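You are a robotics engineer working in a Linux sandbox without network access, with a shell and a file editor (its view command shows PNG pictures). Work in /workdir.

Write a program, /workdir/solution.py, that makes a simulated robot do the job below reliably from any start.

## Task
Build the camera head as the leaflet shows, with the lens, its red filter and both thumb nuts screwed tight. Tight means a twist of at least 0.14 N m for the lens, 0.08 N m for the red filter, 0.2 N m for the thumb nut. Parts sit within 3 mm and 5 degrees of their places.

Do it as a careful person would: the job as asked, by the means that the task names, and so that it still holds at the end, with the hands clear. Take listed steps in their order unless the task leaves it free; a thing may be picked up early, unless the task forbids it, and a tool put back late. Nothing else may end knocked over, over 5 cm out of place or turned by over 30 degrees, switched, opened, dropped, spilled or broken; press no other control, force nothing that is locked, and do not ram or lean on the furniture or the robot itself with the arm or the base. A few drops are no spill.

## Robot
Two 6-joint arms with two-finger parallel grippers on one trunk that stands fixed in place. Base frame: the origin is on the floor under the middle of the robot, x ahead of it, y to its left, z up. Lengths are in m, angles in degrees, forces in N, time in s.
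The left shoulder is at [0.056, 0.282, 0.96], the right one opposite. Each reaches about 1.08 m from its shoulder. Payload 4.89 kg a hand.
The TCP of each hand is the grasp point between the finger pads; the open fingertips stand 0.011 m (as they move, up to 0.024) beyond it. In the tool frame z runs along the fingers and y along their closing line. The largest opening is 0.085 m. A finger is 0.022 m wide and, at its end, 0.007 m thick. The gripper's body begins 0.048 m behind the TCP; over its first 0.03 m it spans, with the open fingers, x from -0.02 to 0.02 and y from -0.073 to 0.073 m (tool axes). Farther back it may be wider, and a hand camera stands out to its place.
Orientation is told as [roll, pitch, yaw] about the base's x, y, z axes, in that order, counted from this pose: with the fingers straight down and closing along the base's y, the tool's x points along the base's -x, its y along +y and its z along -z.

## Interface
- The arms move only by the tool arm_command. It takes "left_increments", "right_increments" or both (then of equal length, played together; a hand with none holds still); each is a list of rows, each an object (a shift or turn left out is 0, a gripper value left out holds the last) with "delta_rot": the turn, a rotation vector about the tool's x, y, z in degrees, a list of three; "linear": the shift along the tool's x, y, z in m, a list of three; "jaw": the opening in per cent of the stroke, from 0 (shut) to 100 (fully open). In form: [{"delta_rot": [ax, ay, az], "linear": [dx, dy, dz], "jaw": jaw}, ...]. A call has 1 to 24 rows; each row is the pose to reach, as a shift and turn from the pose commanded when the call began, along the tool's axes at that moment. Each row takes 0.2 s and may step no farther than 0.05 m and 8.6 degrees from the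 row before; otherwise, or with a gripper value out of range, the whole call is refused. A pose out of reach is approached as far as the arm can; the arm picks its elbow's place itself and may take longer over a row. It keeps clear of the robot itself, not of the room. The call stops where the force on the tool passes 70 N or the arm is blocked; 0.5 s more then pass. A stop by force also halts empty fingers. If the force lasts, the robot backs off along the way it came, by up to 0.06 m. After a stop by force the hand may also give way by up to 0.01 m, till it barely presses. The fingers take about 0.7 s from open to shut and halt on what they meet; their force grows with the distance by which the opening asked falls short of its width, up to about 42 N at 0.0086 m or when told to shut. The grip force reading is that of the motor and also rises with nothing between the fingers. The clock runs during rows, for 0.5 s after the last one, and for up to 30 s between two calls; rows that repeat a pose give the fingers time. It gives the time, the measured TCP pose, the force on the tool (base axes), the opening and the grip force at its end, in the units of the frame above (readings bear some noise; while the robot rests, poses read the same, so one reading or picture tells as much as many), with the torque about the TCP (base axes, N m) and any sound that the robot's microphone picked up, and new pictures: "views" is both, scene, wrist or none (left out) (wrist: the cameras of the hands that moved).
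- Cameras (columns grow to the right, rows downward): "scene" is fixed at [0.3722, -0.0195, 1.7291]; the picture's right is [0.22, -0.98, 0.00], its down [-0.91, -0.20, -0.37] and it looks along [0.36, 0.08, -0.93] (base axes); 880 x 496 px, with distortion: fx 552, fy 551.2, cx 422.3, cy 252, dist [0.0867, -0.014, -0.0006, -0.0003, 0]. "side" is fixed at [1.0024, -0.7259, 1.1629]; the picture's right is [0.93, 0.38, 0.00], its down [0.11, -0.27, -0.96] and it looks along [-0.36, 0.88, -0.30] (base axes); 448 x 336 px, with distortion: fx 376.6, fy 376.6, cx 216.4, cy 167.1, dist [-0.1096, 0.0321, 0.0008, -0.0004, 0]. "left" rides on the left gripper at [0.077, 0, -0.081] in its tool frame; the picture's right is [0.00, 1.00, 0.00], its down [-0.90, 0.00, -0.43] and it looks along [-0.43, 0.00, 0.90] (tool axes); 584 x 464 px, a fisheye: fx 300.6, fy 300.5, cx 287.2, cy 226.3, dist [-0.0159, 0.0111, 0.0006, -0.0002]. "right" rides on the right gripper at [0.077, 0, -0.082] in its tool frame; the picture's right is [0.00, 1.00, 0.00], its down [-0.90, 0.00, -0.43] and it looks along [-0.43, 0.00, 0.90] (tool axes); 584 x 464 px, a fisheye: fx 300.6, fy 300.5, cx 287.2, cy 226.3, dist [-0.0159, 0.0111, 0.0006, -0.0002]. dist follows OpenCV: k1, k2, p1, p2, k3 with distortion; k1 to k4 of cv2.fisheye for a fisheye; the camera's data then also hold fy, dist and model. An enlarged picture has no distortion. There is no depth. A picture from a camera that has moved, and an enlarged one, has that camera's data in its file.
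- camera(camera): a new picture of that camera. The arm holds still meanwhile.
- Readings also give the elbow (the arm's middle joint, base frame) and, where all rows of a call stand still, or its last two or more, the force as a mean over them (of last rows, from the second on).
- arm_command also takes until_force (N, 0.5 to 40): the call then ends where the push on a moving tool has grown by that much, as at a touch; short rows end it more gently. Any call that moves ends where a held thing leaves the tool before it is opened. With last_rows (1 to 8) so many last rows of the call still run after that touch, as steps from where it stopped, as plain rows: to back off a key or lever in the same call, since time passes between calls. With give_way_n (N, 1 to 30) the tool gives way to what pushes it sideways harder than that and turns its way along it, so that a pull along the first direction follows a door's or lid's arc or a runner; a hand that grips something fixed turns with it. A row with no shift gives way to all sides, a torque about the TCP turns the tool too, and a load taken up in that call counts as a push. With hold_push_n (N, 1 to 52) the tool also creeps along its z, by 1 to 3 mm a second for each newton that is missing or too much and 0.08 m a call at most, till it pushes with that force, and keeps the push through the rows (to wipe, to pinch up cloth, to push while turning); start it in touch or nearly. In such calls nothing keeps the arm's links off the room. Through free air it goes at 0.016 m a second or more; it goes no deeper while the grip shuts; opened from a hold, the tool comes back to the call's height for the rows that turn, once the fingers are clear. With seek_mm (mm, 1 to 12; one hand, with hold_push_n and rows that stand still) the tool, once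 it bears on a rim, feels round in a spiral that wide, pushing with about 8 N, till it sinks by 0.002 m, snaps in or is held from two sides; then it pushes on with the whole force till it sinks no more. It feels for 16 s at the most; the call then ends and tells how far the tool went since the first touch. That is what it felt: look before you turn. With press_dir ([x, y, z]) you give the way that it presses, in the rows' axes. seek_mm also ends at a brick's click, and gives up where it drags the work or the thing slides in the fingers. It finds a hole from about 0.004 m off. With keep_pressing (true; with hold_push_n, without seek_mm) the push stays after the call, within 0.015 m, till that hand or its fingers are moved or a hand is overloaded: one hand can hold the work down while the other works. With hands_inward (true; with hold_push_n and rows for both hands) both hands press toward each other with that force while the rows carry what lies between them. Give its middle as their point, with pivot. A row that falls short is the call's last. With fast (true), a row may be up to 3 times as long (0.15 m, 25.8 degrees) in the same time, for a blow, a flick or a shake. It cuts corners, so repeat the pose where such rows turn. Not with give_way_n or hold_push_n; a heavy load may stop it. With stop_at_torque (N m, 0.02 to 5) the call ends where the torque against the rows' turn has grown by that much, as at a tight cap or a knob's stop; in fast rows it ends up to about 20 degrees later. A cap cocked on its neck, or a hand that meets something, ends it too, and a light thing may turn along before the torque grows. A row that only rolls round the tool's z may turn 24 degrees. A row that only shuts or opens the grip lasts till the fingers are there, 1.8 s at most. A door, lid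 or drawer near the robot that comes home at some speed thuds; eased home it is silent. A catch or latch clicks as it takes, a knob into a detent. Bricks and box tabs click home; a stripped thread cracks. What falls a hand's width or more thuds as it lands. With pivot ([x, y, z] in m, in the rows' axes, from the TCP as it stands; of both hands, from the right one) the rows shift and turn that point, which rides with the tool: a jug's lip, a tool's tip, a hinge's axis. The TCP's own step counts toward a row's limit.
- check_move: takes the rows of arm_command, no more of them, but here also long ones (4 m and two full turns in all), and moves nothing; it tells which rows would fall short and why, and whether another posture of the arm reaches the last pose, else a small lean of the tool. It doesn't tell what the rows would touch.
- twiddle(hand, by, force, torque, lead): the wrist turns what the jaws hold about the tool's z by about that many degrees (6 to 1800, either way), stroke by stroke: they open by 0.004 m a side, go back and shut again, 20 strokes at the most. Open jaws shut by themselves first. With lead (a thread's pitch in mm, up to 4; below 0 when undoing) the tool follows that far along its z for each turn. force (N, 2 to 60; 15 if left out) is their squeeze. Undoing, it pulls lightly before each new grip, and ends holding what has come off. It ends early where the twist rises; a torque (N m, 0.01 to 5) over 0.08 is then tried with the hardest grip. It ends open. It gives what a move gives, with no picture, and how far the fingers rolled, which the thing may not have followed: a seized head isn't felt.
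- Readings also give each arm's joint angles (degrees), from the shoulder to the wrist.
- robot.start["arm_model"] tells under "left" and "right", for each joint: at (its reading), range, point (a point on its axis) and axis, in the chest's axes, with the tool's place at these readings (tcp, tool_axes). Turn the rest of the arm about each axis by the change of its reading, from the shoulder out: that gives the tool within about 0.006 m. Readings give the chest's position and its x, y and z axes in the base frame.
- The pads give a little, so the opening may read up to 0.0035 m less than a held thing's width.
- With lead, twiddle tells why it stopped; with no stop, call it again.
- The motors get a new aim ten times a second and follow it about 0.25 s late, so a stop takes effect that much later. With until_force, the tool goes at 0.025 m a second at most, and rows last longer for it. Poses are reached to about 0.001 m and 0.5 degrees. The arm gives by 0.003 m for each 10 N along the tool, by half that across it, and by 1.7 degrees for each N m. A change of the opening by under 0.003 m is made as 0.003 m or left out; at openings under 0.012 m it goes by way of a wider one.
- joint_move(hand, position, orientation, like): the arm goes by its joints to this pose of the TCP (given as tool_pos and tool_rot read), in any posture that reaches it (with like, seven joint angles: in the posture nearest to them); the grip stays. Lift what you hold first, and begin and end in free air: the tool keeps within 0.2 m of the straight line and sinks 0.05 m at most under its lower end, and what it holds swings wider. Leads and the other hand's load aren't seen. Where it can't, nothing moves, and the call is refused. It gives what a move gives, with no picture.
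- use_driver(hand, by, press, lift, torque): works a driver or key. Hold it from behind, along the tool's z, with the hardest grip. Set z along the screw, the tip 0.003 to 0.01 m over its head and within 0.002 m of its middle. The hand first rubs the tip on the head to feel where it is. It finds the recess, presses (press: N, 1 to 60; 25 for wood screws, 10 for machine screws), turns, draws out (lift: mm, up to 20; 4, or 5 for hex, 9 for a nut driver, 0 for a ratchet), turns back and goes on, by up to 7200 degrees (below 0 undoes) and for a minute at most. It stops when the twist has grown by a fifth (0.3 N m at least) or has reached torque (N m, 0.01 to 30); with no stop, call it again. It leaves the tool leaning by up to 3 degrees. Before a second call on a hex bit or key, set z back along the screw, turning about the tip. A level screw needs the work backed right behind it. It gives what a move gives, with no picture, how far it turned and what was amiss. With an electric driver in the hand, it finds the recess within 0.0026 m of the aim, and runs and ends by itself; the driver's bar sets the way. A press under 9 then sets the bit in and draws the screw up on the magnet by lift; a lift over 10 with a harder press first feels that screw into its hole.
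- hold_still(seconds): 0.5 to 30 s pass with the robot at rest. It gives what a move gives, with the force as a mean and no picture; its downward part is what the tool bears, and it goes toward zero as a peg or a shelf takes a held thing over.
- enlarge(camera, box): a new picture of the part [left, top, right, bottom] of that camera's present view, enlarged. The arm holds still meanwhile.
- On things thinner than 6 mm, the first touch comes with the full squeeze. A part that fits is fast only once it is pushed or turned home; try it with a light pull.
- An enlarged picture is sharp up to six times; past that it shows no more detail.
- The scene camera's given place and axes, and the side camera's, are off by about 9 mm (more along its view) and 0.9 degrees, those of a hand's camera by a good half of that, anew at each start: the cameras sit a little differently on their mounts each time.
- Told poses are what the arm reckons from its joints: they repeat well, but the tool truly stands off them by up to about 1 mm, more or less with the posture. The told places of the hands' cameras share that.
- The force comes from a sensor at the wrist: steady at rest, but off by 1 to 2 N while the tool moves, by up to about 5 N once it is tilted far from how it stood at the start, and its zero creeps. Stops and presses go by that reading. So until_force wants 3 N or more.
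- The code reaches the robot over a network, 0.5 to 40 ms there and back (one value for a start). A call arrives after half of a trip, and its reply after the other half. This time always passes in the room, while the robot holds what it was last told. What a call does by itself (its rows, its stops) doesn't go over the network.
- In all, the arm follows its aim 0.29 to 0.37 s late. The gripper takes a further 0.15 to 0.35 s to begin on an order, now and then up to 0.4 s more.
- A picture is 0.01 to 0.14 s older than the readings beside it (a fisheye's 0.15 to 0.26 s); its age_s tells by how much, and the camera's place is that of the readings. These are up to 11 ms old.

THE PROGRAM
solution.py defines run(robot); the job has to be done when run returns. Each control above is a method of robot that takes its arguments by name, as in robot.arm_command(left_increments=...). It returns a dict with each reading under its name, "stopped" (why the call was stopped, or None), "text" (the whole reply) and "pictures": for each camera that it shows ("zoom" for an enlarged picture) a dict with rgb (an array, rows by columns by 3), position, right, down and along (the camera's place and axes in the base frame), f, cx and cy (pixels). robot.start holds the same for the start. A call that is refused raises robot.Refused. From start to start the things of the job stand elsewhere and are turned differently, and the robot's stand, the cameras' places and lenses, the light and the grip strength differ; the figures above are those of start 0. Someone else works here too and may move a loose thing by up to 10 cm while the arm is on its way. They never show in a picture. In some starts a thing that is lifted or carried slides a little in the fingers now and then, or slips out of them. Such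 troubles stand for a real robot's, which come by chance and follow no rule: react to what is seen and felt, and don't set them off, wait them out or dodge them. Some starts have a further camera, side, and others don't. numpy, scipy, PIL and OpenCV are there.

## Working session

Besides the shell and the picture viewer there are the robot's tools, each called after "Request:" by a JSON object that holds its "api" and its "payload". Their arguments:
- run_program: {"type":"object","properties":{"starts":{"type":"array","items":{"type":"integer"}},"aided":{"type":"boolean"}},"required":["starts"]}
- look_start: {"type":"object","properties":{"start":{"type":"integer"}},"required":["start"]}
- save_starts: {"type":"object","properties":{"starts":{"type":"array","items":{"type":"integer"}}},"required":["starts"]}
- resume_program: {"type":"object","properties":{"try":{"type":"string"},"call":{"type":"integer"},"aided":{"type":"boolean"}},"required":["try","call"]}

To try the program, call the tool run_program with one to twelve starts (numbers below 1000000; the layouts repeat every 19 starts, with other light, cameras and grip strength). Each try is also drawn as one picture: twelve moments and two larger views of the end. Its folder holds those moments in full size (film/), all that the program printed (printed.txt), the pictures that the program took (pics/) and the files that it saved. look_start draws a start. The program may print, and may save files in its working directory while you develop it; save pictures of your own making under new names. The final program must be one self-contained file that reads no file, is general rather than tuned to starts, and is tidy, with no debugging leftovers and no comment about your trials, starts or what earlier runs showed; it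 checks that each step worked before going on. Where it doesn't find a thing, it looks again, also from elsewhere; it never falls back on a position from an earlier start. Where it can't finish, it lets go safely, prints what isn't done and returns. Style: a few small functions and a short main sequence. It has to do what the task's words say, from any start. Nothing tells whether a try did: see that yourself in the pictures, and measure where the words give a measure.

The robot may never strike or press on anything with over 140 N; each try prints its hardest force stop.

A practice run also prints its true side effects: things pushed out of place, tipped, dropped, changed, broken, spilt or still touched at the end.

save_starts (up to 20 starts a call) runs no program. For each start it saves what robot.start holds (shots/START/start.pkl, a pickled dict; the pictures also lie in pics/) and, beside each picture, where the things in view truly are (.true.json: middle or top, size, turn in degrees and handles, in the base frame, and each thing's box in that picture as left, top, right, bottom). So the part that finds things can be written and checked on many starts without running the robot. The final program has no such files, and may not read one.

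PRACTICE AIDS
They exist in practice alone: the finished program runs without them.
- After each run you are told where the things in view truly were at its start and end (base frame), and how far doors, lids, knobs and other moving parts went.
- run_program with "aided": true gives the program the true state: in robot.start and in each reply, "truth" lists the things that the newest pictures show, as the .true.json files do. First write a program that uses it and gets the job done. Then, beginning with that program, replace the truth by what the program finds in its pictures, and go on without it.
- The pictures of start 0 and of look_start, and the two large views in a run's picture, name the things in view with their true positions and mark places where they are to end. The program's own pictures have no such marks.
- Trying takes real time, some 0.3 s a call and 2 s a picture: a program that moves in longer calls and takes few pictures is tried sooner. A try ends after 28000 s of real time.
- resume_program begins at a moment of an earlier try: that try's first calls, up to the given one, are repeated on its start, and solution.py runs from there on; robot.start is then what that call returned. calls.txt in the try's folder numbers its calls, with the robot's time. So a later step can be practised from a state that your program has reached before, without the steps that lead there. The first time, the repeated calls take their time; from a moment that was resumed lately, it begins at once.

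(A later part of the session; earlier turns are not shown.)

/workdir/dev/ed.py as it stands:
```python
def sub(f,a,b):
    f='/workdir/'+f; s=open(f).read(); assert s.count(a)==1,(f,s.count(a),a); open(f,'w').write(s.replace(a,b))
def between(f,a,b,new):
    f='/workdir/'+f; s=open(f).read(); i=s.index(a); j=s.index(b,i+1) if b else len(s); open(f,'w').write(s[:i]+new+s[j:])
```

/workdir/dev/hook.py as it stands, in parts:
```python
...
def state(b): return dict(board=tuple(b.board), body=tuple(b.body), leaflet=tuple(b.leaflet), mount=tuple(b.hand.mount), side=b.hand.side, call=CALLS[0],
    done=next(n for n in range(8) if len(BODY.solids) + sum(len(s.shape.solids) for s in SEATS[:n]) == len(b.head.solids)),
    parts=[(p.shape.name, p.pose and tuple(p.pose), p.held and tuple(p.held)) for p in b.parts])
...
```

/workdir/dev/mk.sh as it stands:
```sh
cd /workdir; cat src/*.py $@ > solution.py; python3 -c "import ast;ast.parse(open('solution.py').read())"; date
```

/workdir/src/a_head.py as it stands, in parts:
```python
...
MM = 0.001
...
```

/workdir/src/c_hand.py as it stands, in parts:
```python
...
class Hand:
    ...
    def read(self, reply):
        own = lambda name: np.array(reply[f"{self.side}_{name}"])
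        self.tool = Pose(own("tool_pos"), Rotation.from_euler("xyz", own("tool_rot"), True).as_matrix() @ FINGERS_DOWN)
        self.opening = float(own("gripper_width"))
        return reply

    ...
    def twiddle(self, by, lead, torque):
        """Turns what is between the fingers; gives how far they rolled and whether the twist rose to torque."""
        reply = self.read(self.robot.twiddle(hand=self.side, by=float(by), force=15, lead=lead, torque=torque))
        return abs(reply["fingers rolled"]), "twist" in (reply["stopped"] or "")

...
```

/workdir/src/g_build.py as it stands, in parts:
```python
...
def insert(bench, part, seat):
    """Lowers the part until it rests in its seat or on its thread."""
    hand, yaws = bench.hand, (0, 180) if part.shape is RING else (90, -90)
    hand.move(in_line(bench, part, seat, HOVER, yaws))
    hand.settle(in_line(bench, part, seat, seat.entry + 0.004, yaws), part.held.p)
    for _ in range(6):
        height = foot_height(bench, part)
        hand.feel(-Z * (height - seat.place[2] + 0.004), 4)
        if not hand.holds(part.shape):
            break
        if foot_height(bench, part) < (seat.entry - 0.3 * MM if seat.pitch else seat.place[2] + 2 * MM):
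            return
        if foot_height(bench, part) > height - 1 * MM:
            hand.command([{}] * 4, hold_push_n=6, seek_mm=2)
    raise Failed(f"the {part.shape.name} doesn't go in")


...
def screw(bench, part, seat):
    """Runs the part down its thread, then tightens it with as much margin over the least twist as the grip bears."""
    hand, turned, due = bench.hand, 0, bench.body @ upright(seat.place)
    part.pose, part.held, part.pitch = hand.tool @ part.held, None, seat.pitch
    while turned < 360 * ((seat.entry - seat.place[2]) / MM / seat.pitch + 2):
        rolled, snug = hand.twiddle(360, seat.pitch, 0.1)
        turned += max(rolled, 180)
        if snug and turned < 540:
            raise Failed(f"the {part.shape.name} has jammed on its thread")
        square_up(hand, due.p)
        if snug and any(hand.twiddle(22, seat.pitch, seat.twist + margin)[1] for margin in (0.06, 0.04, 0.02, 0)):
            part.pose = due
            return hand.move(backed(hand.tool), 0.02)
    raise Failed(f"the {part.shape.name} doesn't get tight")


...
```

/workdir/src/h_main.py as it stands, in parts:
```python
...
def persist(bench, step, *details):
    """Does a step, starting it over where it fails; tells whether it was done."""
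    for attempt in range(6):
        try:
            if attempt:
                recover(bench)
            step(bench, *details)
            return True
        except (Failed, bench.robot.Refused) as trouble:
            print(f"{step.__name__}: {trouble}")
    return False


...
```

```bash
cd /workdir && python3 - <<'EOF'
exec(open('dev/ed.py').read())
sub('src/g_build.py','''    while turned < 360 * ((seat.entry - seat.place[2]) / MM / seat.pitch + 2):
        rolled, snug = hand.twiddle(360, seat.pitch, 0.1)
        turned += max(rolled, 180)
''','''    for _ in range(int((seat.entry - seat.place[2]) / MM / seat.pitch) + 3):
        rolled, snug = hand.twiddle(360, seat.pitch, 0.1)
        turned += rolled
''')
sub('src/h_main.py','range(6)','range(8)')
sub('src/h_main.py','except (Failed, bench.robot.Refused) as trouble','except (Failed, bench.robot.Refused, cv2.error, ValueError) as trouble')
EOF
python3 dev/t10.py | grep -c FAIL; python3 dev/t10.py 2 5 8 9 14; bash dev/mk.sh dev/hook.py
```

```text
0
2 188s cpu 8 0/36 | 0/-96 | lens(89) [lean0 t90 r51 g14 a0]>(-25,-4)r31 [lean40 t50 r20 g14 a0]>(-6,-9)r0 r-29 c6.5 | filt(0) r-79 c8.4 | spac(0) r76 c8.4 | spac(0) r73 c8.4 | ligh(0) r60 c24.7 | nut(0) [lean40 t40 r72 g14 a6]>(1,-9)r-4 r26 c5.4 | nut(0) [lean29 t29 r1 g14 a6]>(-14,-7)r-7 r73 c8.4
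5 162s cpu 5 0/48 | 0/-83 | lens(89) [lean14 t80 r-8 g14 a0]>(-3,-12)r29 [lean50 t39 r16 g14 a0]>(-12,-10)r-4 r-7 c7.7 | filt(0) r-27 c8.4 | spac(0) r68 c8.4 | spac(0) r76 c8.4 | ligh(0) r72 c24.7 | nut(0) r78 c8.4 | nut(0) r-3 c5.4
8 162s cpu 5 0/40 | 0/-90 | lens(89) [lean14 t100 r24 g14 a0]>(-15,-10)r47 [lean50 t39 r22 g14 a0]>(7,-10)r-6 r-5 c11.2 | filt(0) r54 c8.4 | spac(0) r70 c8.4 | spac(0) r79 c8.4 | ligh(0) r64 c24.7 | nut(0) r80 c6.6 | nut(0) r-60 c5.4
9 176s cpu 6 0/48 | 0/-82 | lens(107) [lean2 t110 r88 g14 a0]>(0,-12)r37 [lean50 t40 r17 g14 a0]>(7,-11)r0 r-17 c6.5 | filt(0) r82 c8.4 | spac(0) r68 c8.4 | spac(0) r77 c8.4 | ligh(0) [lean10 t10 r7 g7 a0]>(-22,-7)r-4 r72 c24.7 | nut(0) r58 c8.4 | nut(0) r27 c5.4
14 175s cpu 4 0/50 | 0/-82 | lens(89) [lean39 t50 r41 g14 a0]>(-4,-8)r-4 r-15 c6.5 | filt(0) r44 c8.4 | spac(0) r70 c8.4 | spac(0) [lean10 t10 r0 g14 a0]>(-12,-10)r1 r77 c8.4 | ligh(13) [lean36 t50 r166 g7 a-6]>(-20,-10)r-30 r74 c24.7 | nut(0) r-29 c5.4 | nut(0) r-62 c5.4
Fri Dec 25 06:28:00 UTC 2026
```

Request:
{"api": "run_program", "payload": {"starts": [59,62,67,68,70,72,73,74,75,85]}}

```text
start 59: the program ran to its end; ended at 1554 s after 524 calls; force stops 0; side effects: none; picture: runs/027_start59/film.png
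truly, at the start (base frame, m): camera body middle [0.801, -0.051, 0.806], turned -43.0 degrees; ring light middle [0.775, -0.235, 0.759], turned 139.0 degrees; spacer middle [0.708, 0.098, 0.793], turned -43.0 degrees; spacer middle [0.657, 0.146, 0.793], turned -43.0 degrees; lens middle [0.655, 0.073, 0.768], turned 157.0 degrees; red filter middle [0.583, -0.06, 0.756], turned 149.0 degrees; thumb nut middle [0.883, 0.0, 0.757], turned -168.0 degrees; thumb nut middle [1.043, -0.186, 0.757], turned 94.0 degrees; camera kit board middle [0.77, -0.084, 0.754], turned -43.0 degrees
truly, at the end (base frame, m): camera body middle [0.8, -0.05, 0.806], turned -44.0 degrees; ring light middle [0.801, -0.051, 0.845], turned 136.0 degrees; spacer middle [0.844, -0.092, 0.805], turned -27.0 degrees; spacer middle [0.756, -0.009, 0.805], turned -27.0 degrees; lens middle [0.8, -0.05, 0.826], turned -132.0 degrees; red filter middle [0.8, -0.05, 0.851], turned 177.0 degrees; thumb nut middle [0.844, -0.091, 0.861], turned -92.0 degrees; thumb nut middle [0.757, -0.009, 0.861], turned 108.0 degrees
install: it slipped out of the fingers
done lens 426.0
done red filter 600.9
done spacer 662.8
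done spacer 732.4
done ring light 796.3
install: it slipped out of the fingers
done thumb nut 1179.2
done thumb nut 1541.0
The camera head is built.

start 62: the program ran to its end; ended at 1440 s after 476 calls; force stops 0; side effects: none; picture: runs/027_start62/film.png
truly, at the start (base frame, m): camera body middle [0.751, -0.032, 0.806], turned -53.0 degrees; ring light middle [0.915, -0.143, 0.759], turned -127.0 degrees; spacer middle [0.684, 0.131, 0.793], turned -53.0 degrees; spacer middle [0.642, 0.187, 0.793], turned -53.0 degrees; lens middle [0.73, 0.093, 0.768], turned -138.0 degrees; red filter middle [0.647, 0.11, 0.756], turned -133.0 degrees; thumb nut middle [0.651, 0.047, 0.757], turned 129.0 degrees; thumb nut middle [0.753, -0.174, 0.757], turned 18.0 degrees; camera kit board middle [0.715, -0.059, 0.754], turned -53.0 degrees
truly, at the end (base frame, m): camera body middle [0.752, -0.031, 0.806], turned -54.0 degrees; ring light middle [0.753, -0.031, 0.845], turned 125.0 degrees; spacer middle [0.788, -0.079, 0.805], turned -47.0 degrees; spacer middle [0.717, 0.018, 0.805], turned -58.0 degrees; lens middle [0.752, -0.031, 0.826], turned -132.0 degrees; red filter middle [0.752, -0.031, 0.851], turned -155.0 degrees; thumb nut middle [0.788, -0.079, 0.861], turned 117.0 degrees; thumb nut middle [0.717, 0.018, 0.861], turned 24.0 degrees
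done lens 444.9
done red filter 623.9
done spacer 681.2
done spacer 737.0
done ring light 820.8
done thumb nut 1134.0
done thumb nut 1427.2
The camera head is built.

start 67: the program ran to its end; ended at 1350 s after 431 calls; force stops 0; side effects: none; picture: runs/027_start67/film.png
truly, at the start (base frame, m): camera body middle [0.653, 0.068, 0.806], turned -53.0 degrees; ring light middle [0.849, -0.143, 0.759], turned 19.0 degrees; spacer middle [0.587, 0.231, 0.793], turned -53.0 degrees; spacer middle [0.544, 0.286, 0.793], turned -53.0 degrees; lens middle [0.658, -0.125, 0.768], turned 168.0 degrees; red filter middle [0.456, 0.08, 0.756], turned -29.0 degrees; thumb nut middle [0.811, 0.038, 0.757], turned 155.0 degrees; thumb nut middle [0.742, -0.238, 0.757], turned -69.0 degrees; leaflet middle [0.916, 0.245, 0.873], turned -47.0 degrees; camera kit board middle [0.618, 0.041, 0.754], turned -53.0 degrees
truly, at the end (base frame, m): camera body middle [0.652, 0.066, 0.806], turned -53.0 degrees; ring light middle [0.652, 0.067, 0.845], turned -53.0 degrees; spacer middle [0.688, 0.019, 0.805], turned -56.0 degrees; spacer middle [0.615, 0.114, 0.805], turned -66.0 degrees; lens middle [0.652, 0.066, 0.826], turned -136.0 degrees; red filter middle [0.652, 0.066, 0.851], turned -29.0 degrees; thumb nut middle [0.688, 0.019, 0.861], turned 152.0 degrees; thumb nut middle [0.615, 0.114, 0.861], turned -54.0 degrees
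done lens 377.8
done red filter 567.1
done spacer 619.2
done spacer 674.3
done ring light 739.5
done thumb nut 1037.0
done thumb nut 1334.3
The camera head is built.

start 68: the program ran to its end; ended at 1369 s after 433 calls; force stops 0; side effects: none; picture: runs/027_start68/film.png
truly, at the start (base frame, m): camera body middle [0.654, -0.027, 0.806], turned -43.0 degrees; ring light middle [0.791, -0.32, 0.759], turned -102.0 degrees; spacer middle [0.561, 0.123, 0.793], turned -43.0 degrees; spacer middle [0.51, 0.171, 0.793], turned -43.0 degrees; lens middle [0.699, 0.085, 0.768], turned 52.0 degrees; red filter middle [0.577, 0.076, 0.756], turned -129.0 degrees; thumb nut middle [0.505, -0.099, 0.757], turned 50.0 degrees; thumb nut middle [0.593, -0.24, 0.757], turned 98.0 degrees; camera kit board middle [0.623, -0.059, 0.754], turned -43.0 degrees
truly, at the end (base frame, m): camera body middle [0.653, -0.027, 0.806], turned -44.0 degrees; ring light middle [0.653, -0.027, 0.845], turned 136.0 degrees; spacer middle [0.697, -0.068, 0.805], turned -37.0 degrees; spacer middle [0.61, 0.015, 0.805], turned -36.0 degrees; lens middle [0.653, -0.027, 0.826], turned -68.0 degrees; red filter middle [0.653, -0.027, 0.851], turned -142.0 degrees; thumb nut middle [0.696, -0.068, 0.861], turned 58.0 degrees; thumb nut middle [0.61, 0.015, 0.861], turned 123.0 degrees
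done lens 377.2
done red filter 556.9
done spacer 620.4
done spacer 687.5
done ring light 756.4
done thumb nut 1057.5
done thumb nut 1355.5
The camera head is built.

start 70: the program ran to its end; ended at 1374 s after 448 calls; force stops 0; side effects: none; picture: runs/027_start70/film.png
truly, at the start (base frame, m): camera body middle [0.642, 0.051, 0.806], turned -47.0 degrees; ring light middle [0.636, -0.147, 0.759], turned 23.0 degrees; spacer middle [0.56, 0.207, 0.793], turned -47.0 degrees; spacer middle [0.512, 0.258, 0.793], turned -47.0 degrees; lens middle [0.385, 0.036, 0.768], turned -81.0 degrees; red filter middle [0.501, -0.032, 0.756], turned 99.0 degrees; thumb nut middle [0.7, 0.098, 0.757], turned 115.0 degrees; thumb nut middle [0.549, -0.068, 0.757], turned 102.0 degrees; camera kit board middle [0.609, 0.021, 0.754], turned -47.0 degrees; leaflet middle [0.811, 0.298, 0.873], turned -39.0 degrees
truly, at the end (base frame, m): camera body middle [0.641, 0.052, 0.806], turned -48.0 degrees; ring light middle [0.641, 0.052, 0.845], turned -48.0 degrees; spacer middle [0.681, 0.008, 0.805], turned -45.0 degrees; spacer middle [0.6, 0.096, 0.805], turned -55.0 degrees; lens middle [0.641, 0.052, 0.826], turned -125.0 degrees; red filter middle [0.641, 0.052, 0.851], turned 114.0 degrees; thumb nut middle [0.6, 0.096, 0.861], turned 149.0 degrees; thumb nut middle [0.681, 0.007, 0.861], turned 105.0 degrees
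done lens 388.2
done red filter 560.7
done spacer 615.4
done spacer 661.6
done ring light 717.4
done thumb nut 1008.8
done thumb nut 1360.4
The camera head is built.

start 72: the program ran to its end; ended at 1450 s after 466 calls; force stops 0; side effects: none; picture: runs/027_start72/film.png
truly, at the start (base frame, m): camera body middle [0.645, -0.008, 0.806], turned -42.0 degrees; ring light middle [0.887, -0.1, 0.759], turned 148.0 degrees; spacer middle [0.55, 0.139, 0.793], turned -42.0 degrees; spacer middle [0.498, 0.186, 0.793], turned -42.0 degrees; lens middle [0.519, -0.153, 0.768], turned 119.0 degrees; red filter middle [0.576, 0.092, 0.756], turned -6.0 degrees; thumb nut middle [0.464, -0.114, 0.757], turned 78.0 degrees; thumb nut middle [0.775, -0.322, 0.757], turned -146.0 degrees; camera kit board middle [0.615, -0.042, 0.754], turned -42.0 degrees; leaflet middle [0.951, 0.139, 0.873], turned -48.0 degrees
truly, at the end (base frame, m): camera body middle [0.646, -0.008, 0.806], turned -44.0 degrees; ring light middle [0.646, -0.008, 0.845], turned 136.0 degrees; spacer middle [0.688, -0.05, 0.805], turned -34.0 degrees; spacer middle [0.602, 0.034, 0.805], turned -36.0 degrees; lens middle [0.646, -0.008, 0.826], turned 141.0 degrees; red filter middle [0.646, -0.008, 0.851], turned -20.0 degrees; thumb nut middle [0.602, 0.034, 0.861], turned 79.0 degrees; thumb nut middle [0.689, -0.049, 0.861], turned -117.0 degrees
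install: the lens has been moved
done lens 439.3
done red filter 627.7
done spacer 691.0
done spacer 747.7
done ring light 816.0
done thumb nut 1116.6
done thumb nut 1436.9
The camera head is built.

start 73: the program ran to its end; ended at 1394 s after 457 calls; force stops 0; side effects: none; picture: runs/027_start73/film.png
truly, at the start (base frame, m): camera body middle [0.741, -0.048, 0.806], turned -43.0 degrees; ring light middle [0.988, -0.199, 0.759], turned 2.0 degrees; spacer middle [0.647, 0.101, 0.793], turned -43.0 degrees; spacer middle [0.595, 0.148, 0.793], turned -43.0 degrees; lens middle [0.625, -0.202, 0.768], turned 164.0 degrees; red filter middle [0.605, 0.204, 0.756], turned 143.0 degrees; thumb nut middle [0.715, -0.267, 0.757], turned -115.0 degrees; thumb nut middle [0.888, -0.117, 0.757], turned -86.0 degrees
truly, at the end (base frame, m): camera body middle [0.741, -0.048, 0.806], turned -43.0 degrees; ring light middle [0.742, -0.048, 0.845], turned -43.0 degrees; spacer middle [0.785, -0.089, 0.805], turned -26.0 degrees; spacer middle [0.698, -0.007, 0.805], turned -34.0 degrees; lens middle [0.741, -0.048, 0.826], turned -139.0 degrees; red filter middle [0.741, -0.048, 0.851], turned 147.0 degrees; thumb nut middle [0.698, -0.007, 0.861], turned -91.0 degrees; thumb nut middle [0.785, -0.089, 0.861], turned -71.0 degrees
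done lens 363.7
done red filter 526.3
done spacer 586.7
done spacer 657.0
done ring light 792.2
done thumb nut 1075.7
done thumb nut 1380.8
The camera head is built.

start 74: the program ran to its end; ended at 1376 s after 439 calls; force stops 0; side effects: none; picture: runs/027_start74/film.png
truly, at the start (base frame, m): camera body middle [0.673, 0.011, 0.806], turned -48.0 degrees; ring light middle [0.85, -0.075, 0.759], turned -30.0 degrees; spacer middle [0.593, 0.167, 0.793], turned -48.0 degrees; spacer middle [0.546, 0.219, 0.793], turned -48.0 degrees; lens middle [0.543, 0.061, 0.768], turned 167.0 degrees; red filter middle [0.5, 0.265, 0.756], turned -165.0 degrees; thumb nut middle [0.64, -0.212, 0.757], turned 173.0 degrees; thumb nut middle [0.795, -0.253, 0.757], turned -88.0 degrees; leaflet middle [0.906, 0.185, 0.873], turned -43.0 degrees; camera kit board middle [0.64, -0.02, 0.754], turned -48.0 degrees
truly, at the end (base frame, m): camera body middle [0.673, 0.01, 0.806], turned -48.0 degrees; ring light middle [0.673, 0.01, 0.845], turned -48.0 degrees; spacer middle [0.713, -0.035, 0.805], turned -46.0 degrees; spacer middle [0.633, 0.054, 0.805], turned -46.0 degrees; lens middle [0.673, 0.01, 0.826], turned -70.0 degrees; red filter middle [0.673, 0.01, 0.851], turned 170.0 degrees; thumb nut middle [0.632, 0.054, 0.861], turned -176.0 degrees; thumb nut middle [0.713, -0.034, 0.861], turned -68.0 degrees
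done lens 402.7
done red filter 579.3
done spacer 640.2
done spacer 700.1
done ring light 760.0
done thumb nut 1065.1
done thumb nut 1362.4
The camera head is built.

start 75: the program ran to its end; ended at 1403 s after 456 calls; force stops 0; side effects: none; picture: runs/027_start75/film.png
truly, at the start (base frame, m): camera body middle [0.778, 0.052, 0.806], turned -43.0 degrees; ring light middle [0.909, -0.156, 0.759], turned -23.0 degrees; spacer middle [0.683, 0.2, 0.793], turned -43.0 degrees; spacer middle [0.632, 0.248, 0.793], turned -43.0 degrees; lens middle [0.571, 0.02, 0.768], turned 1.0 degrees; red filter middle [0.475, 0.129, 0.756], turned 18.0 degrees; thumb nut middle [0.744, -0.172, 0.757], turned 167.0 degrees; thumb nut middle [0.628, -0.013, 0.757], turned -160.0 degrees; camera kit board middle [0.747, 0.019, 0.754], turned -43.0 degrees
truly, at the end (base frame, m): camera body middle [0.777, 0.054, 0.806], turned -48.0 degrees; ring light middle [0.777, 0.053, 0.845], turned -48.0 degrees; spacer middle [0.817, 0.009, 0.805], turned -40.0 degrees; spacer middle [0.736, 0.098, 0.805], turned -40.0 degrees; lens middle [0.777, 0.054, 0.826], turned -5.0 degrees; red filter middle [0.777, 0.054, 0.851], turned 18.0 degrees; thumb nut middle [0.817, 0.01, 0.861], turned 180.0 degrees; thumb nut middle [0.736, 0.098, 0.861], turned -158.0 degrees
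done lens 394.9
done red filter 576.0
done spacer 650.1
done spacer 718.4
done ring light 783.5
done thumb nut 1078.3
done thumb nut 1388.1
The camera head is built.

start 85: the program ran to its end; ended at 1043 s after 469 calls; force stops 0; side effects: head lens on the floor; picture: runs/027_start85/film.png
truly, at the start (base frame, m): camera body middle [0.724, 0.052, 0.806], turned -47.0 degrees; ring light middle [0.913, -0.091, 0.759], turned 5.0 degrees; spacer middle [0.641, 0.207, 0.793], turned -47.0 degrees; spacer middle [0.594, 0.258, 0.793], turned -47.0 degrees; lens middle [0.552, 0.336, 0.764], turned 140.0 degrees; red filter middle [0.567, 0.084, 0.756], turned -47.0 degrees; thumb nut middle [0.515, -0.021, 0.757], turned 107.0 degrees; thumb nut middle [0.822, -0.279, 0.757], turned 36.0 degrees; leaflet middle [0.835, 0.29, 0.873], turned -45.0 degrees; camera kit board middle [0.691, 0.021, 0.754], turned -47.0 degrees
truly, at the end (base frame, m): camera body middle [0.724, 0.052, 0.806], turned -47.0 degrees; ring light middle [0.913, -0.091, 0.759], turned 5.0 degrees; spacer middle [0.641, 0.207, 0.793], turned -47.0 degrees; spacer middle [0.594, 0.258, 0.793], turned -47.0 degrees; lens middle [0.29, 0.259, 0.018], turned 129.0 degrees; red filter middle [0.567, 0.084, 0.756], turned -47.0 degrees; thumb nut middle [0.515, -0.021, 0.757], turned 107.0 degrees; thumb nut middle [0.822, -0.279, 0.757], turned 36.0 degrees
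install: the lens has been moved
install: the lens is nowhere to be seen
install: the lens is nowhere to be seen
install: the lens is nowhere to be seen
install: the lens is nowhere to be seen
install: the lens is nowhere to be seen
install: the lens is nowhere to be seen
install: no clear grip on the lens
Not fitted: lens, red filter, spacer, spacer, ring light, thumb nut, thumb nut
```

```bash
cd /workdir; awk '/== surveyed/{f=1} f' runs/027_start85/log.txt | head -70 | cut -c1-240; ls runs/027_start85/film
```

```text
== surveyed at call 64 cpu 28
#65 t118.8 travel<views<measure  p[566.7 350.5 884.5] r[0.2, -10.2, 45.0] F[-0.6, -0.1, 0.4] M[-0.01, -0.08, -0.01] w85.3 g0  
#66 view 36 views<measure<locate
#67 t122.2 travel<views<measure  p[551.5 335.9 885.8] r[-0.2, -19.8, 105.0] F[0.4, 0.1, 0.0] M[0.01, 0.05, 0.0] w85.3 g0  
#68 view 37 views<measure<locate
      agree lens 0.27
      agree lens 0.26
      agree lens 0.70
      fit 0.70@108
      agree lens 0.38
   measure lens True [551.32 335.66 762.59] tilt 107.8 []
   grip False open 49 lean 39 [-33.36   0.    29.75] axis [ 53.84  -0.   -19.6 ] yaw -93.45
#69 t126.4 jaws<pick<fetch  p[551.5 335.9 885.7] r[-0.2, -19.8, 104.9] F[0.2, 0.2, -0.2] M[-0.01, 0.03, -0.01] w49.2 g0  
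#70 t131.8 travel<pick<fetch  p[511.6 353.  821.4] r[-1.7, -30.4, -11.5] F[-1.0, -1.5, 1.9] M[0.2, 0.01, 0.15] w49.2 g0  {'heard': 'thud'}
#71 t133.8 travel<pick<fetch  p[503.6 357.  806.9] r[13.0, -37.3, -41.3] F[-0.8, -1.5, 2.7] M[0.22, 0.15, 0.17] w49.2 g0  
#72 view 38 pick<fetch<install
      agree lens 0.06
   !! Failed ('the lens has been moved',) ['pick', 'fetch', 'install']
== recover at call 72 cpu 31
#73 t135.4 rest<recover<recover {'seconds': 1} p[503.7 357.  806.9] r[13.0, -37.3, -41.2] F[-0.8, -1.6, 2.8] M[0.25, 0.15, 0.19] w49.2 g0  
#74 t136.4 jaws<recover<recover  p[503.7 357.  806.9] r[13.0, -37.3, -41.2] F[-0.7, -2.0, 2.7] M[0.29, 0.16, 0.21] w55.2 g0  
#75 t139.0 move<recover<recover  p[503.6 357.1 919.6] r[12.9, -37.3, -41.2] F[-1.2, -1.6, 2.7] M[0.25, 0.1, 0.18] w55.2 g0  
#76 t143.4 travel<views<measure  p[567.2 351.3 883.8] r[-0.2, -9.9, 45.1] F[-0.1, -0.8, 0.4] M[0.07, 0.01, 0.02] w55.2 g0  
#77 view 39 views<measure<locate
#78 t146.9 travel<views<measure  p[551.2 335.3 885.6] r[0.0, -20.0, 104.8] F[0.5, 0.3, 0.2] M[-0.03, 0.06, 0.0] w55.2 g0  
#79 view 40 views<measure<locate
      agree lens 0.10
      agree lens 0.09
      agree lens 0.15
      agree lens 0.10
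      agree lens 0.15
      agree lens 0.14
      agree lens 0.07
      agree lens 0.10
      agree lens 0.08
      agree lens 0.10
   measure lens False [551.32 335.66 762.59] tilt 107.8 []
#80 t156.1 travel<views<sweep  p[ 530.3  314.8 1011.4] r[0.1, -9.8, 45.3] F[-0.4, -0.6, 0.6] M[0.08, -0.04, -0.01] w55.2 g0  
#81 view 41 views<sweep<locate
#82 t161.2 travel<views<measure  p[469.7 416.7 894.9] r[-0.2, -20.3, 59.9] F[0.1, -0.8, 1.0] M[0.07, 0.04, 0.02] w55.2 g0  
#83 view 42 views<measure<locate
#84 t164.8 travel<views<measure  p[469.4 416.4 894.8] r[0.1, -20.3, 120.0] F[0.8, 0.2, 0.1] M[-0.03, 0.1, 0.01] w55.2 g0  
#85 view 43 views<measure<locate
      agree lens 0.17
      agree lens 0.16
      agree lens 0.16
      agree lens 0.16
      agree lens 0.17
      agree lens 0.16
      agree lens 0.11
      agree lens 0.11
      agree lens 0.16
      agree lens 0.36
   measure lens False [469.32 416.06 771.68] tilt 104.7 []
#86 t174.8 travel<views<sweep  p[ 850.2 -253.1 1014.9] r[0.0, -0.1, 0.0] F[0.0, -0.2, 0.1] M[0.03, 0.01, -0.01] w55.2 g0  
#87 view 44 views<sweep<locate
#88 t177.4 travel<views<sweep  p[ 713.4 -102.5 1012. ] r[-0.4, 0.1, 15.1] F[0.4, -0.3, 0.3] M[0.04, 0.04, -0.01] w55.2 g0  
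#89 view 45 views<sweep<locate
#90 t180.1 travel<views<sweep  p[ 577.2   48.9 1014. ] r[0.2, 0.3, 29.6] F[0.0, -0.7, 0.1] M[0.1, -0.01, 0.0] w55.2 g0  
#91 view 46 views<sweep<locate
#92 t182.8 travel<views<sweep  p[ 437.1  197.5 1012.2] r[-0.2, -0.6, 45.1] F[0.5, -0.5, 0.0] M[0.08, 0.06, 0.0] w55.2 g0  
#93 view 47 views<sweep<locate
#94 t185.0 travel<views<sweep  p[ 543.3  291.6 1001.7] r[0.4, -19.8, 44.9] F[-0.3, -1.3, 0.8] M[0.12, -0.03, 0.01] w55.2 g0  
#95 view 48 views<sweep<locate
#96 t187.5 travel<views<sweep  p[ 705.6  182.  1012.1] r[-0.2, -10.2, 30.3] F[-0.2, -0.5, 0.1] M[0.06, -0.01, 0.0] w55.2 g0  
#97 view 49 views<sweep<locate
#98 t189.9 travel<views<sweep  p[ 795.    29.9 1002.7] r[-0.2, -19.7, 15.1] F[-0.5, -1.3, 0.9] M[0.13, 0.0, 0.06] w55.2 g0  
#99 view 50 views<sweep<locate
#100 t192.4 travel<views<sweep  p[ 930.1 -117.3 1001.7] r[0.2, -19.9, 15.0] F[-0.5, -1.3, 1.0] M[0.15, -0.01, 0.05] w55.2 g0  
#101 view 51 views<sweep<locate
00_0s.png
01_46s.png
02_85s.png
03_134s.png
04_175s.png
05_249s.png
06_315s.png
07_446s.png
08_575s.png
09_793s.png
10_929s.png
11_1043s.png
```

View /workdir/runs/027_start85/film.png

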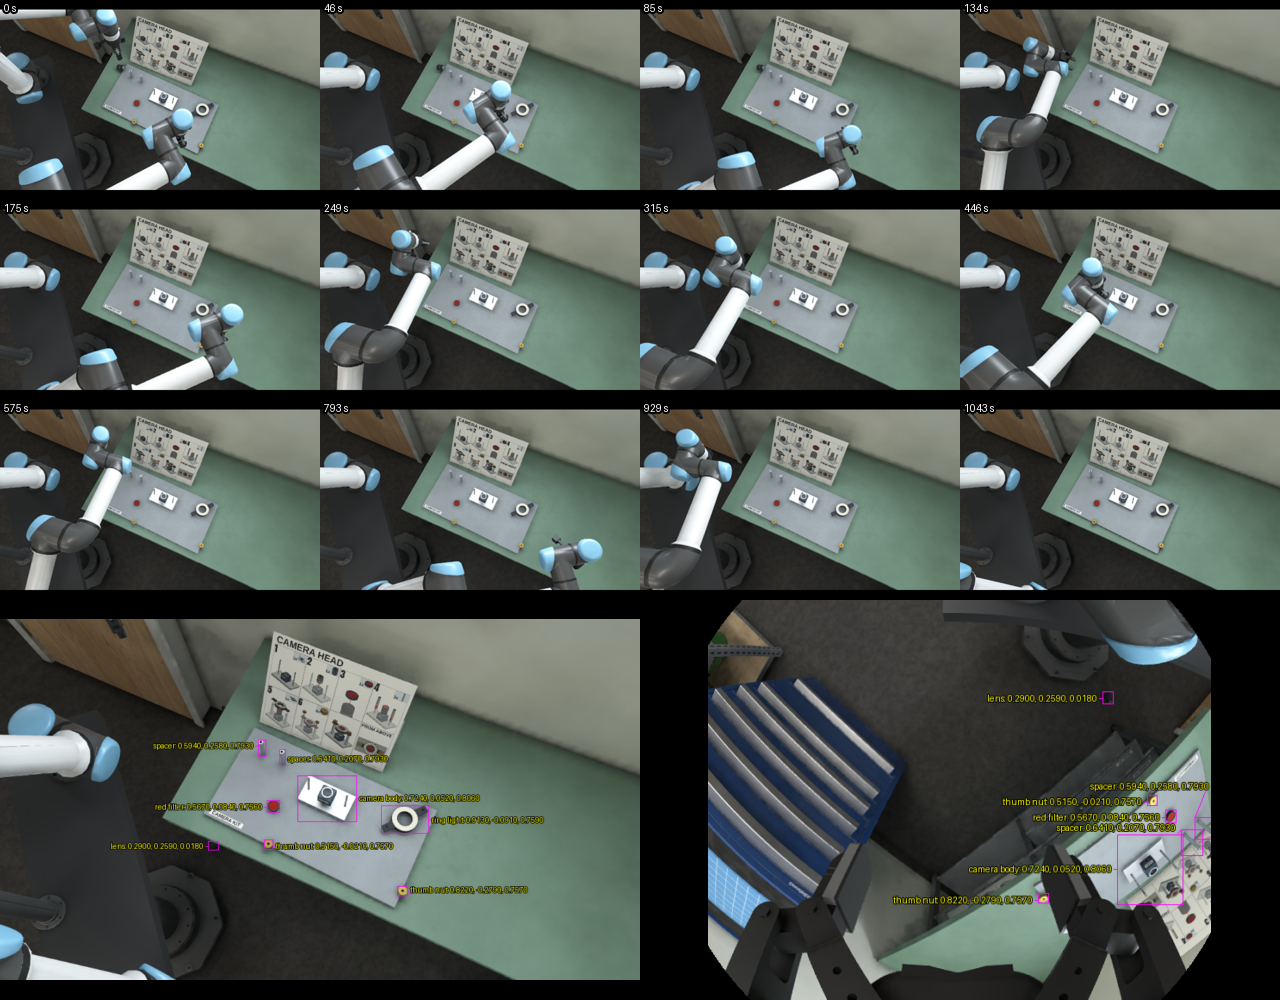

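```bash
cd /workdir && bash dev/lg2.sh 027_start59 027_start62 027_start67 027_start68 027_start70 027_start72 027_start73 027_start74 027_start75 | sed -e 's/\( T0.1:360\)\+/ T../g' | cut -c1-420
```

```text
=== 027_start59
 board 0.77 0.54@1 0.54@1 M:ring; 0.89@0 0.45@177 M:thum; 0.89@0 0.42@177 M:thum; 0.75@1 0.50@176 M:red; 0.60@90 0.60@90 M:lens; @ 64 t 115.9
 0.68@90 M:lens; GF/l10/o49 STOP[move<lift<pick row 8: the held thing left the tool; cp is now the measured one] 
   !! ('it slipped out of the fingers',) ['move', 'lift', 'pick']
   0.73@36 0.51@144 M:lens; GF/l16/o49 b0.82 h(12.0 -0.3 47.8|-20 0) down 0.73@1 M:lens; GT/l0/o49 b0.78 h(-0.4 -0.1 49.7|0 0) fg20 in(-0.3 -0.3 56.6) T.. T0.1:301! T0.2:0! b0.84 ok-0.1 @ 164 t 426.0
 0.74@2 0.52@175 M:red; GT/l0/o50 b0.78 h(-0.5 -0.0 27.9|1 -0) fg20 in(-0.3 0.0 96.7) T.. T0.1:302! T0.14:0! b0.89 ok-0.5 @ 214 t 600.9
 0.65@0 0.65@180 M:spac; GT/l0/o28 b0.83 h(-1.0 -0.1 84.3|0 0) fg20 in(60.2 0.4 11.2) b0.88 ok-1.9 @ 251 t 662.8
 0.68@0 0.66@180 M:spac; GT/l0/o28 b0.86 h(-0.6 0.1 84.3|0 -0) fg20 fg20 SEEK fg20 in(-60.9 -1.4 10.9) b0.88 ok-1.9 @ 290 t 732.4
 0.58@1 0.57@1 M:ring; GT/l0/o85 b0.60 h(0.0 -0.1 15.6|0 0) fg20 in(0.1 -0.2 85.6) b0.62 ok-0.2 @ 324 t 796.3
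 0.88@0 0.45@176 M:thum; GF/l40/o39 b0.85 h(12.2 -0.0 26.1|-37 0) down 0.83@0 0.42@179 M:thum; GT/l0/o39 STOP[move<lift<pick row 7: the held thing left the tool; cp is now the measured one] 
   !! ('it slipped out of the fingers',) ['move', 'lift', 'pick']
   0.82@0 0.42@180 M:thum; GT/l0/o39 b0.89 h(-0.6 0.0 29.0|1 -0) fg19 in(59.9 0.2 109.8) T.. T0.1:0! T0.26:22 T0.24:0! b0.92 ok-0.0 @ 433 t 1179.2
 0.89@0 0.43@177 M:thum; GF/l30/o39 b0.88 h(10.8 -0.1 27.5|-28 0) down 0.83@0 0.44@180 M:thum; GT/l0/o39 b0.88 h(-0.3 -0.1 28.2|1 0) fg20 in(-59.9 -0.2 109.8) T.. T0.1:301! T0.26:22 T0.24:22 T0.22:22 T0.2:0! b0.92 ok+0.2 @ 520 t 1541.0

=== 027_start62
 board 0.79 0.62@0 M:ring; 0.92@1 0.51@180 M:thum; 0.81@0 0.47@180 M:thum; 0.84@1 0.48@159 M:red; 0.72@90 M:lens; @ 64 t 117.6
 0.71@90 M:lens; GF/l0/o49 b0.81 h(36.3 -0.2 17.3|-57 0) down 0.41@93 0.75@90 M:lens; GF/l50/o49 b0.87 h(22.6 -0.2 41.6|-37 0) down 0.73@1 M:lens; GT/l0/o49 b0.74 h(0.0 -0.1 50.1|-1 -0) fg42 in(0.1 0.4 56.5) T.. T0.1:294! T0.2:0! b0.87 ok+0.1 @ 177 t 444.9
 0.79@2 0.57@177 M:red; GT/l0/o50 b0.81 h(-0.0 -0.1 27.6|1 -1) fg42 in(0.4 0.2 97.1) T.. T0.1:294! T0.14:0! b0.90 ok-0.6 @ 227 t 623.9
 0.79@0 0.79@180 M:spac; GT/l0/o28 b0.86 h(-0.8 0.1 84.4|0 -0) fg42 in(60.6 0.1 11.6) b0.89 ok-1.4 @ 262 t 681.2
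 0.83@0 0.83@180 M:spac; GT/l0/o28 b0.89 h(-0.7 -0.5 86.3|-0 0) fg42 in(-60.1 0.4 11.4) b0.89 ok-1.7 @ 297 t 737.0
 0.62@0 M:ring; GT/l0/o85 b0.66 h(0.2 -0.2 17.5|0 -0) fg41 fg40 SEEK fg40 in(0.5 1.3 85.1) BODY1.2 b0.71 ok-0.1 @ 337 t 820.8
 0.78@1 0.50@178 M:thum; GT/l0/o39 b0.86 h(-0.2 -0.1 27.4|1 0) fg42 in(59.7 0.2 109.6) T.. T0.1:1! T0.26:6! b0.95 ok+0.4 @ 411 t 1134.0
 0.80@1 0.49@180 M:thum; GT/l0/o39 b0.87 h(0.4 -0.1 26.6|1 0) fg42 in(-60.1 0.1 109.8) T.. T0.1:9! T0.26:6! BODY1.3 b0.94 ok+0.3 @ 472 t 1427.2

=== 027_start67
 board 0.81 0.55@0 0.55@0 M:ring; 0.87@0 0.49@176 M:thum; 0.92@0 0.48@180 M:thum; 0.85@1 0.60@176 M:red; 0.67@90 M:lens; @ 64 t 114.5
 0.70@90 M:lens; GF/l50/o49 b0.86 h(23.1 0.2 40.6|-37 0) down 0.74@0 M:lens; GT/l0/o49 b0.74 h(-0.6 0.1 50.2|-1 0) fg28 in(-0.4 0.9 56.2) T.. T0.1:283! T0.2:0! b0.85 ok-0.1 @ 143 t 377.8
 0.84@1 0.60@176 M:red; GT/l0/o50 b0.85 h(-0.6 0.2 27.7|0 -1) fg28 in(-0.3 0.6 96.9) T.. T0.1:340! T0.14:0! b0.90 ok-0.6 @ 197 t 567.1
 0.74@0 0.74@180 M:spac; GT/l0/o28 b0.81 h(0.6 0.1 82.5|-0 0) fg29 in(59.8 0.3 12.5) b0.88 ok-1.0 @ 228 t 619.2
 0.76@0 0.76@180 M:spac; GT/l0/o28 b0.85 h(-0.5 -0.3 84.7|0 1) fg29 in(-60.2 0.5 11.5) b0.89 ok-1.4 @ 262 t 674.3
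 0.56@0 0.56@0 M:ring; GT/l0/o85 b0.70 h(0.4 0.2 15.9|0 -0) fg29 in(-0.1 0.4 85.5) b0.70 ok-0.2 @ 298 t 739.5
 0.86@1 0.48@177 M:thum; GT/l0/o39 b0.84 h(0.2 0.2 27.4|0 -0) fg29 in(60.4 0.2 109.6) T.. T0.1:1! T0.26:6! BODY1.8 b0.94 ok+0.0 @ 363 t 1037.0
 0.86@0 0.45@179 M:thum; GT/l0/o39 b0.88 h(-0.7 0.1 28.5|0 0) fg29 in(-60.1 0.2 109.2) T.. T0.1:331! T0.26:6! BODY1.2 b0.93 ok-0.0 @ 426 t 1334.3

=== 027_start68
 board 0.88 0.63@0 M:ring; 0.84@1 0.47@180 M:thum; 0.90@0 0.44@180 M:thum; 0.80@1 0.57@175 M:red; 0.70@90 0.44@91 M:lens; @ 64 t 118.2
 0.69@90 0.42@91 M:lens; GF/l22/o49 b0.85 h(-33.4 0.1 29.4|54 0) down 0.77@0 M:lens; GT/l0/o49 b0.79 h(0.1 0.1 49.2|-0 -0) fg32 in(-0.0 0.2 57.0) T.. T0.1:303! T0.2:0! b0.85 ok+0.2 @ 135 t 377.2
 0.83@1 0.56@176 M:red; GT/l0/o50 b0.82 h(-0.2 0.1 26.8|1 -1) fg31 in(-0.3 0.7 96.8) T.. T0.1:303! T0.14:0! b0.91 ok-0.4 @ 186 t 556.9
 0.73@0 0.73@180 M:spac; GT/l0/o28 b0.80 h(-0.2 -0.1 83.2|0 -0) fg32 in(60.2 0.3 12.4) b0.88 ok-1.3 @ 225 t 620.4
 0.76@0 0.76@180 M:spac; GT/l0/o28 b0.81 h(-0.2 0.4 83.3|0 -1) fg31 fg32 SEEK fg32 in(-60.2 -0.8 11.8) b0.87 ok-1.3 @ 264 t 687.5
 0.57@0 0.57@0 M:ring; GT/l0/o85 b0.63 h(0.2 0.1 15.9|0 -1) fg31 in(0.6 0.5 85.8) b0.68 ok-0.2 @ 301 t 756.4
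 0.89@1 0.46@180 M:thum; GT/l0/o39 b0.89 h(-0.6 0.1 28.1|1 0) fg32 in(60.0 -0.2 109.8) T.. T0.1:0! T0.26:22 T0.24:5! b0.94 ok+0.2 @ 368 t 1057.5
 0.90@1 0.48@180 M:thum; GT/l0/o39 b0.88 h(-0.1 0.1 27.5|1 -0) fg32 in(-60.3 -0.0 109.7) T.. T0.1:8! T0.26:6! b0.93 ok+0.3 @ 429 t 1355.5

=== 027_start70
 board 0.87 0.64@0 M:ring; 0.91@0 0.44@180 M:thum; 0.89@0 0.47@176 M:thum; 0.77@1 0.49@176 M:red; 0.76@90 M:lens; @ 64 t 119.2
 0.79@90 M:lens; GF/l50/o49 b0.86 h(22.7 0.1 41.2|-37 -0) down 0.82@0 M:lens; GT/l0/o49 b0.80 h(-0.1 -0.0 49.8|-0 0) fg42 in(0.1 0.0 56.9) T.. T0.1:294! T0.2:0! b0.87 ok+0.1 @ 144 t 388.2
 0.84@1 0.55@176 M:red; GT/l0/o50 b0.84 h(-0.5 0.1 28.2|0 0) fg43 in(-0.1 0.2 96.6) T.. T0.1:294! T0.14:0! b0.92 ok-0.3 @ 193 t 560.7
 0.77@0 0.77@180 M:spac; GT/l0/o28 b0.85 h(-0.5 0.3 85.1|0 -0) fg43 in(59.8 0.3 11.5) b0.90 ok-1.3 @ 226 t 615.4
 0.79@0 0.79@180 M:spac; GT/l0/o28 b0.85 h(-0.7 -0.2 85.1|0 0) fg43 in(-59.5 -0.1 11.2) b0.90 ok-1.4 @ 254 t 661.6
 0.64@0 M:ring; GT/l0/o85 b0.67 h(0.7 -0.0 16.8|1 0) fg42 in(-0.4 0.2 85.5) b0.71 ok-0.2 @ 286 t 717.4
 0.77@0 0.43@178 M:thum; GT/l0/o39 b0.88 h(0.1 0.1 27.9|0 -0) fg42 in(60.3 -0.4 109.7) T.. T0.1:350! T0.26:6! b0.95 ok-0.0 @ 350 t 1008.8
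 M:thum NO; 0.85@0 0.43@180 M:thum; GF/l10/o39 b0.86 h(-1.8 0.1 27.8|10 -0) down 0.91@0 0.43@180 M:thum; GT/l0/o39 b0.88 h(-0.5 0.1 28.6|1 -0) fg43 in(-60.0 0.2 109.5) T.. T0.1:0! T0.26:6! BODY1.6 b0.95 ok+0.5 @ 444 t 1360.4

=== 027_start72
 board 0.85 0.60@0 0.59@0 M:ring; 0.84@0 0.43@180 M:thum; 0.89@1 0.49@180 M:thum; 0.82@1 0.45@156 M:red; 0.73@90 0.43@87 M:lens; @ 64 t 120.3
 0.72@90 0.45@87 M:lens; GF/l50/o49 
   !! ('the lens has been moved',) ['pick', 'fetch', 'install']
   M:lens NO; 0.41@94 0.73@90 M:lens; GF/l50/o49 b0.85 h(22.8 0.1 41.5|-37 -0) down 0.81@0 M:lens; GT/l0/o49 b0.81 h(-0.2 -0.2 50.3|0 0) fg20 in(0.5 -0.3 56.9) T.. T0.1:295! T0.2:6! b0.85 ok-0.2 @ 168 t 439.3
 0.83@1 0.50@173 M:red; GT/l0/o50 b0.84 h(0.4 -0.1 26.1|0 1) fg20 in(0.1 0.3 96.9) T.. T0.1:350! T0.14:0! b0.91 ok-0.2 @ 222 t 627.7
 0.75@0 0.75@180 M:spac; GT/l0/o28 b0.79 h(-0.5 -0.2 84.0|0 0) fg20 fg20 SEEK f-g20 in(60.0 -1.8 9.6) b0.88 ok-1.1 @ 258 t 691.0
 0.78@0 0.78@180 M:spac; GT/l0/o28 b0.79 h(0.2 -0.1 84.4|-0 0) fg20 fg20 in(-59.6 0.4 10.9) b0.87 ok-0.7 @ 293 t 747.7
 0.59@1 0.59@0 M:ring; GT/l0/o85 b0.65 h(0.2 -0.0 20.5|0 0) fg19 in(0.7 0.2 85.5) b0.67 ok-0.4 @ 331 t 816.0
 0.85@0 0.44@180 M:thum; GT/l0/o39 b0.92 h(-0.7 0.0 28.6|1 0) fg20 in(60.5 0.0 109.5) T.. T0.1:9! T0.26:22 T0.24:22 T0.22:0! b0.94 ok+0.1 @ 393 t 1116.6
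 0.82@1 0.43@180 M:thum; GT/l0/o39 b0.90 h(-0.6 0.0 28.4|1 0) fg20 in(-59.9 0.4 109.6) T.. T0.1:1! T0.26:22 T0.24:22 T0.22:22 T0.2:0! b0.94 ok+0.3 @ 462 t 1436.9

=== 027_start73
 board 0.89 0.63@0 M:ring; 0.83@0 0.43@179 M:thum; 0.87@0 0.45@180 M:thum; 0.79@1 0.50@179 M:red; 0.71@90 M:lens; @ 64 t 113.9
 0.71@90 M:lens; GF/l50/o49 b0.83 h(23.2 -0.1 41.2|-37 -0) down 0.75@0 M:lens; GT/l0/o49 b0.77 h(0.2 0.1 49.3|0 -0) fg29 in(0.2 -0.2 56.9) T.. T0.1:303! T0.2:0! b0.84 ok+0.0 @ 138 t 363.7
 0.76@2 0.48@179 M:red; GT/l0/o50 b0.79 h(-0.7 -0.2 27.7|0 1) fg28 in(0.2 0.7 96.9) T.. T0.1:303! T0.14:4! b0.88 ok-0.5 @ 179 t 526.3
 0.67@0 0.67@180 M:spac; GT/l0/o28 b0.69 h(-0.0 -0.2 84.8|0 -0) fg29 in(59.8 0.5 11.3) b0.91 ok-1.4 @ 216 t 586.7
 0.65@0 0.65@180 M:spac; GT/l0/o28 b0.75 h(0.2 0.1 84.0|0 -0) fg29 fg29 SEEK fg29 in(-60.0 -1.7 11.2) b0.89 ok-0.9 @ 257 t 657.0
 0.59@0 0.58@0 M:ring; GF/l10/o85 b0.63 h(2.4 -0.3 19.3|-9 -0) down 0.51@1 0.51@1 M:ring; GT/l0/o85 b0.67 h(-0.1 -0.2 16.4|0 -0) fg28 fg29 SEEK fg29 in(0.4 -0.7 85.2) b0.65 ok+0.1 @ 322 t 792.2
 0.84@0 0.43@180 M:thum; GT/l0/o39 b0.89 h(-0.2 -0.2 28.1|0 0) fg29 in(60.6 0.4 109.7) T.. T0.1:303! T0.26:5! BODY1.2 b0.92 ok-0.1 @ 387 t 1075.7
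 0.89@1 0.45@180 M:thum; GT/l0/o39 b0.90 h(-0.2 -0.1 28.1|0 -1) fg29 in(-60.0 -0.2 109.7) T.. T0.1:8! T0.26:12! b0.93 ok+0.2 @ 453 t 1380.8

=== 027_start74
 board 0.85 0.59@0 0.59@0 M:ring; 0.90@1 0.44@180 M:thum; 0.85@1 0.46@180 M:thum; 0.80@2 0.54@176 M:red; 0.68@90 0.40@95 M:lens; @ 64 t 118.9
 0.69@90 M:lens; GF/l22/o49 b0.84 h(-33.5 0.0 30.0|54 -0) down 0.75@0 M:lens; GT/l0/o49 b0.77 h(-0.5 0.1 49.7|0 -0) fg37 in(0.1 -0.7 57.0) T.. T0.1:295! T0.2:0! b0.83 ok-0.1 @ 149 t 402.7
 0.78@2 0.54@176 M:red; GT/l0/o50 b0.83 h(0.8 0.0 28.1|1 -0) fg37 in(-0.2 0.2 96.8) T.. T0.1:295! T0.14:0! b0.90 ok-0.3 @ 200 t 579.3
 0.72@0 0.72@180 M:spac; GT/l0/o28 b0.88 h(0.2 -0.2 84.5|0 0) fg37 in(60.5 0.7 11.1) b0.90 ok-2.0 @ 237 t 640.2
 0.76@0 0.76@180 M:spac; GT/l0/o28 b0.88 h(-0.8 0.2 84.3|0 -0) fg37 in(-59.3 0.8 11.2) b0.89 ok-1.8 @ 274 t 700.1
 0.59@0 0.59@1 M:ring; GT/l0/o85 b0.67 h(0.2 -0.1 16.5|0 -0) fg36 in(0.2 0.5 85.9) b0.69 ok-0.2 @ 307 t 760.0
 0.89@0 M:thum; GT/l0/o39 b0.89 h(-1.0 -0.0 29.3|1 0) fg37 in(60.1 0.1 109.7) T.. T0.1:1! T0.26:22 T0.24:4! BODY1.3 b0.93 ok+0.3 @ 373 t 1065.1
 0.89@1 0.46@180 M:thum; GT/l0/o39 b0.83 h(-0.1 -0.0 28.3|1 -0) fg37 in(-59.9 0.4 109.5) T.. T0.1:1! T0.26:6! b0.93 ok+0.3 @ 435 t 1362.4

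=== 027_start75
 board 0.83 0.62@0 0.62@0 M:ring; 0.72@0 0.47@179 M:thum; 0.87@0 0.44@177 M:thum; 0.82@1 0.44@157 M:red; 0.75@90 0.41@87 M:lens; @ 64 t 117.0
 0.71@90 M:lens; GF/l50/o49 b0.87 h(-22.8 -0.1 41.8|37 0) down 0.78@0 M:lens; GT/l0/o49 b0.79 h(0.5 0.0 49.0|-0 -0) fg43 in(-0.6 -0.2 56.9) T.. T0.1:295! T0.2:0! b0.84 ok-0.2 @ 151 t 394.9
 0.70@2 0.50@178 M:red; GT/l0/o50 b0.83 h(0.2 -0.2 26.8|-0 1) fg44 in(-0.1 0.0 97.0) T.. T0.1:295! T0.14:1! BODY1.6 b0.91 ok-0.3 @ 202 t 576.0
 0.70@0 0.70@180 M:spac; GT/l0/o28 b0.78 h(0.3 0.1 84.3|-0 -0) fg44 fg43 SEEK fg44 in(60.4 0.1 11.2) b0.83 ok-0.4 @ 245 t 650.1
 0.75@0 0.54@180 M:spac; GT/l0/o28 b0.79 h(-0.6 0.1 84.7|0 -0) fg44 fg44 SEEK fg44 in(-60.6 -0.1 11.0) b0.83 ok-0.7 @ 285 t 718.4
 0.55@1 0.55@1 M:ring; GT/l0/o85 b0.64 h(-0.3 -0.1 17.2|-0 0) fg43 in(0.1 -0.3 85.8) b0.66 ok-0.3 @ 322 t 783.5
 0.85@0 0.44@180 M:thum; GT/l0/o39 b0.86 h(-0.6 -0.0 28.6|1 0) fg43 in(60.1 0.0 109.8) T.. T0.1:1! T0.26:10! b0.93 ok+0.2 @ 380 t 1078.3
 0.87@0 0.42@180 M:thum; GT/l0/o39 b0.89 h(0.1 -0.0 27.7|1 -0) fg44 in(-60.2 0.4 109.8) T.. T0.1:0! T0.26:6! b0.93 ok+0.3 @ 452 t 1388.1
```

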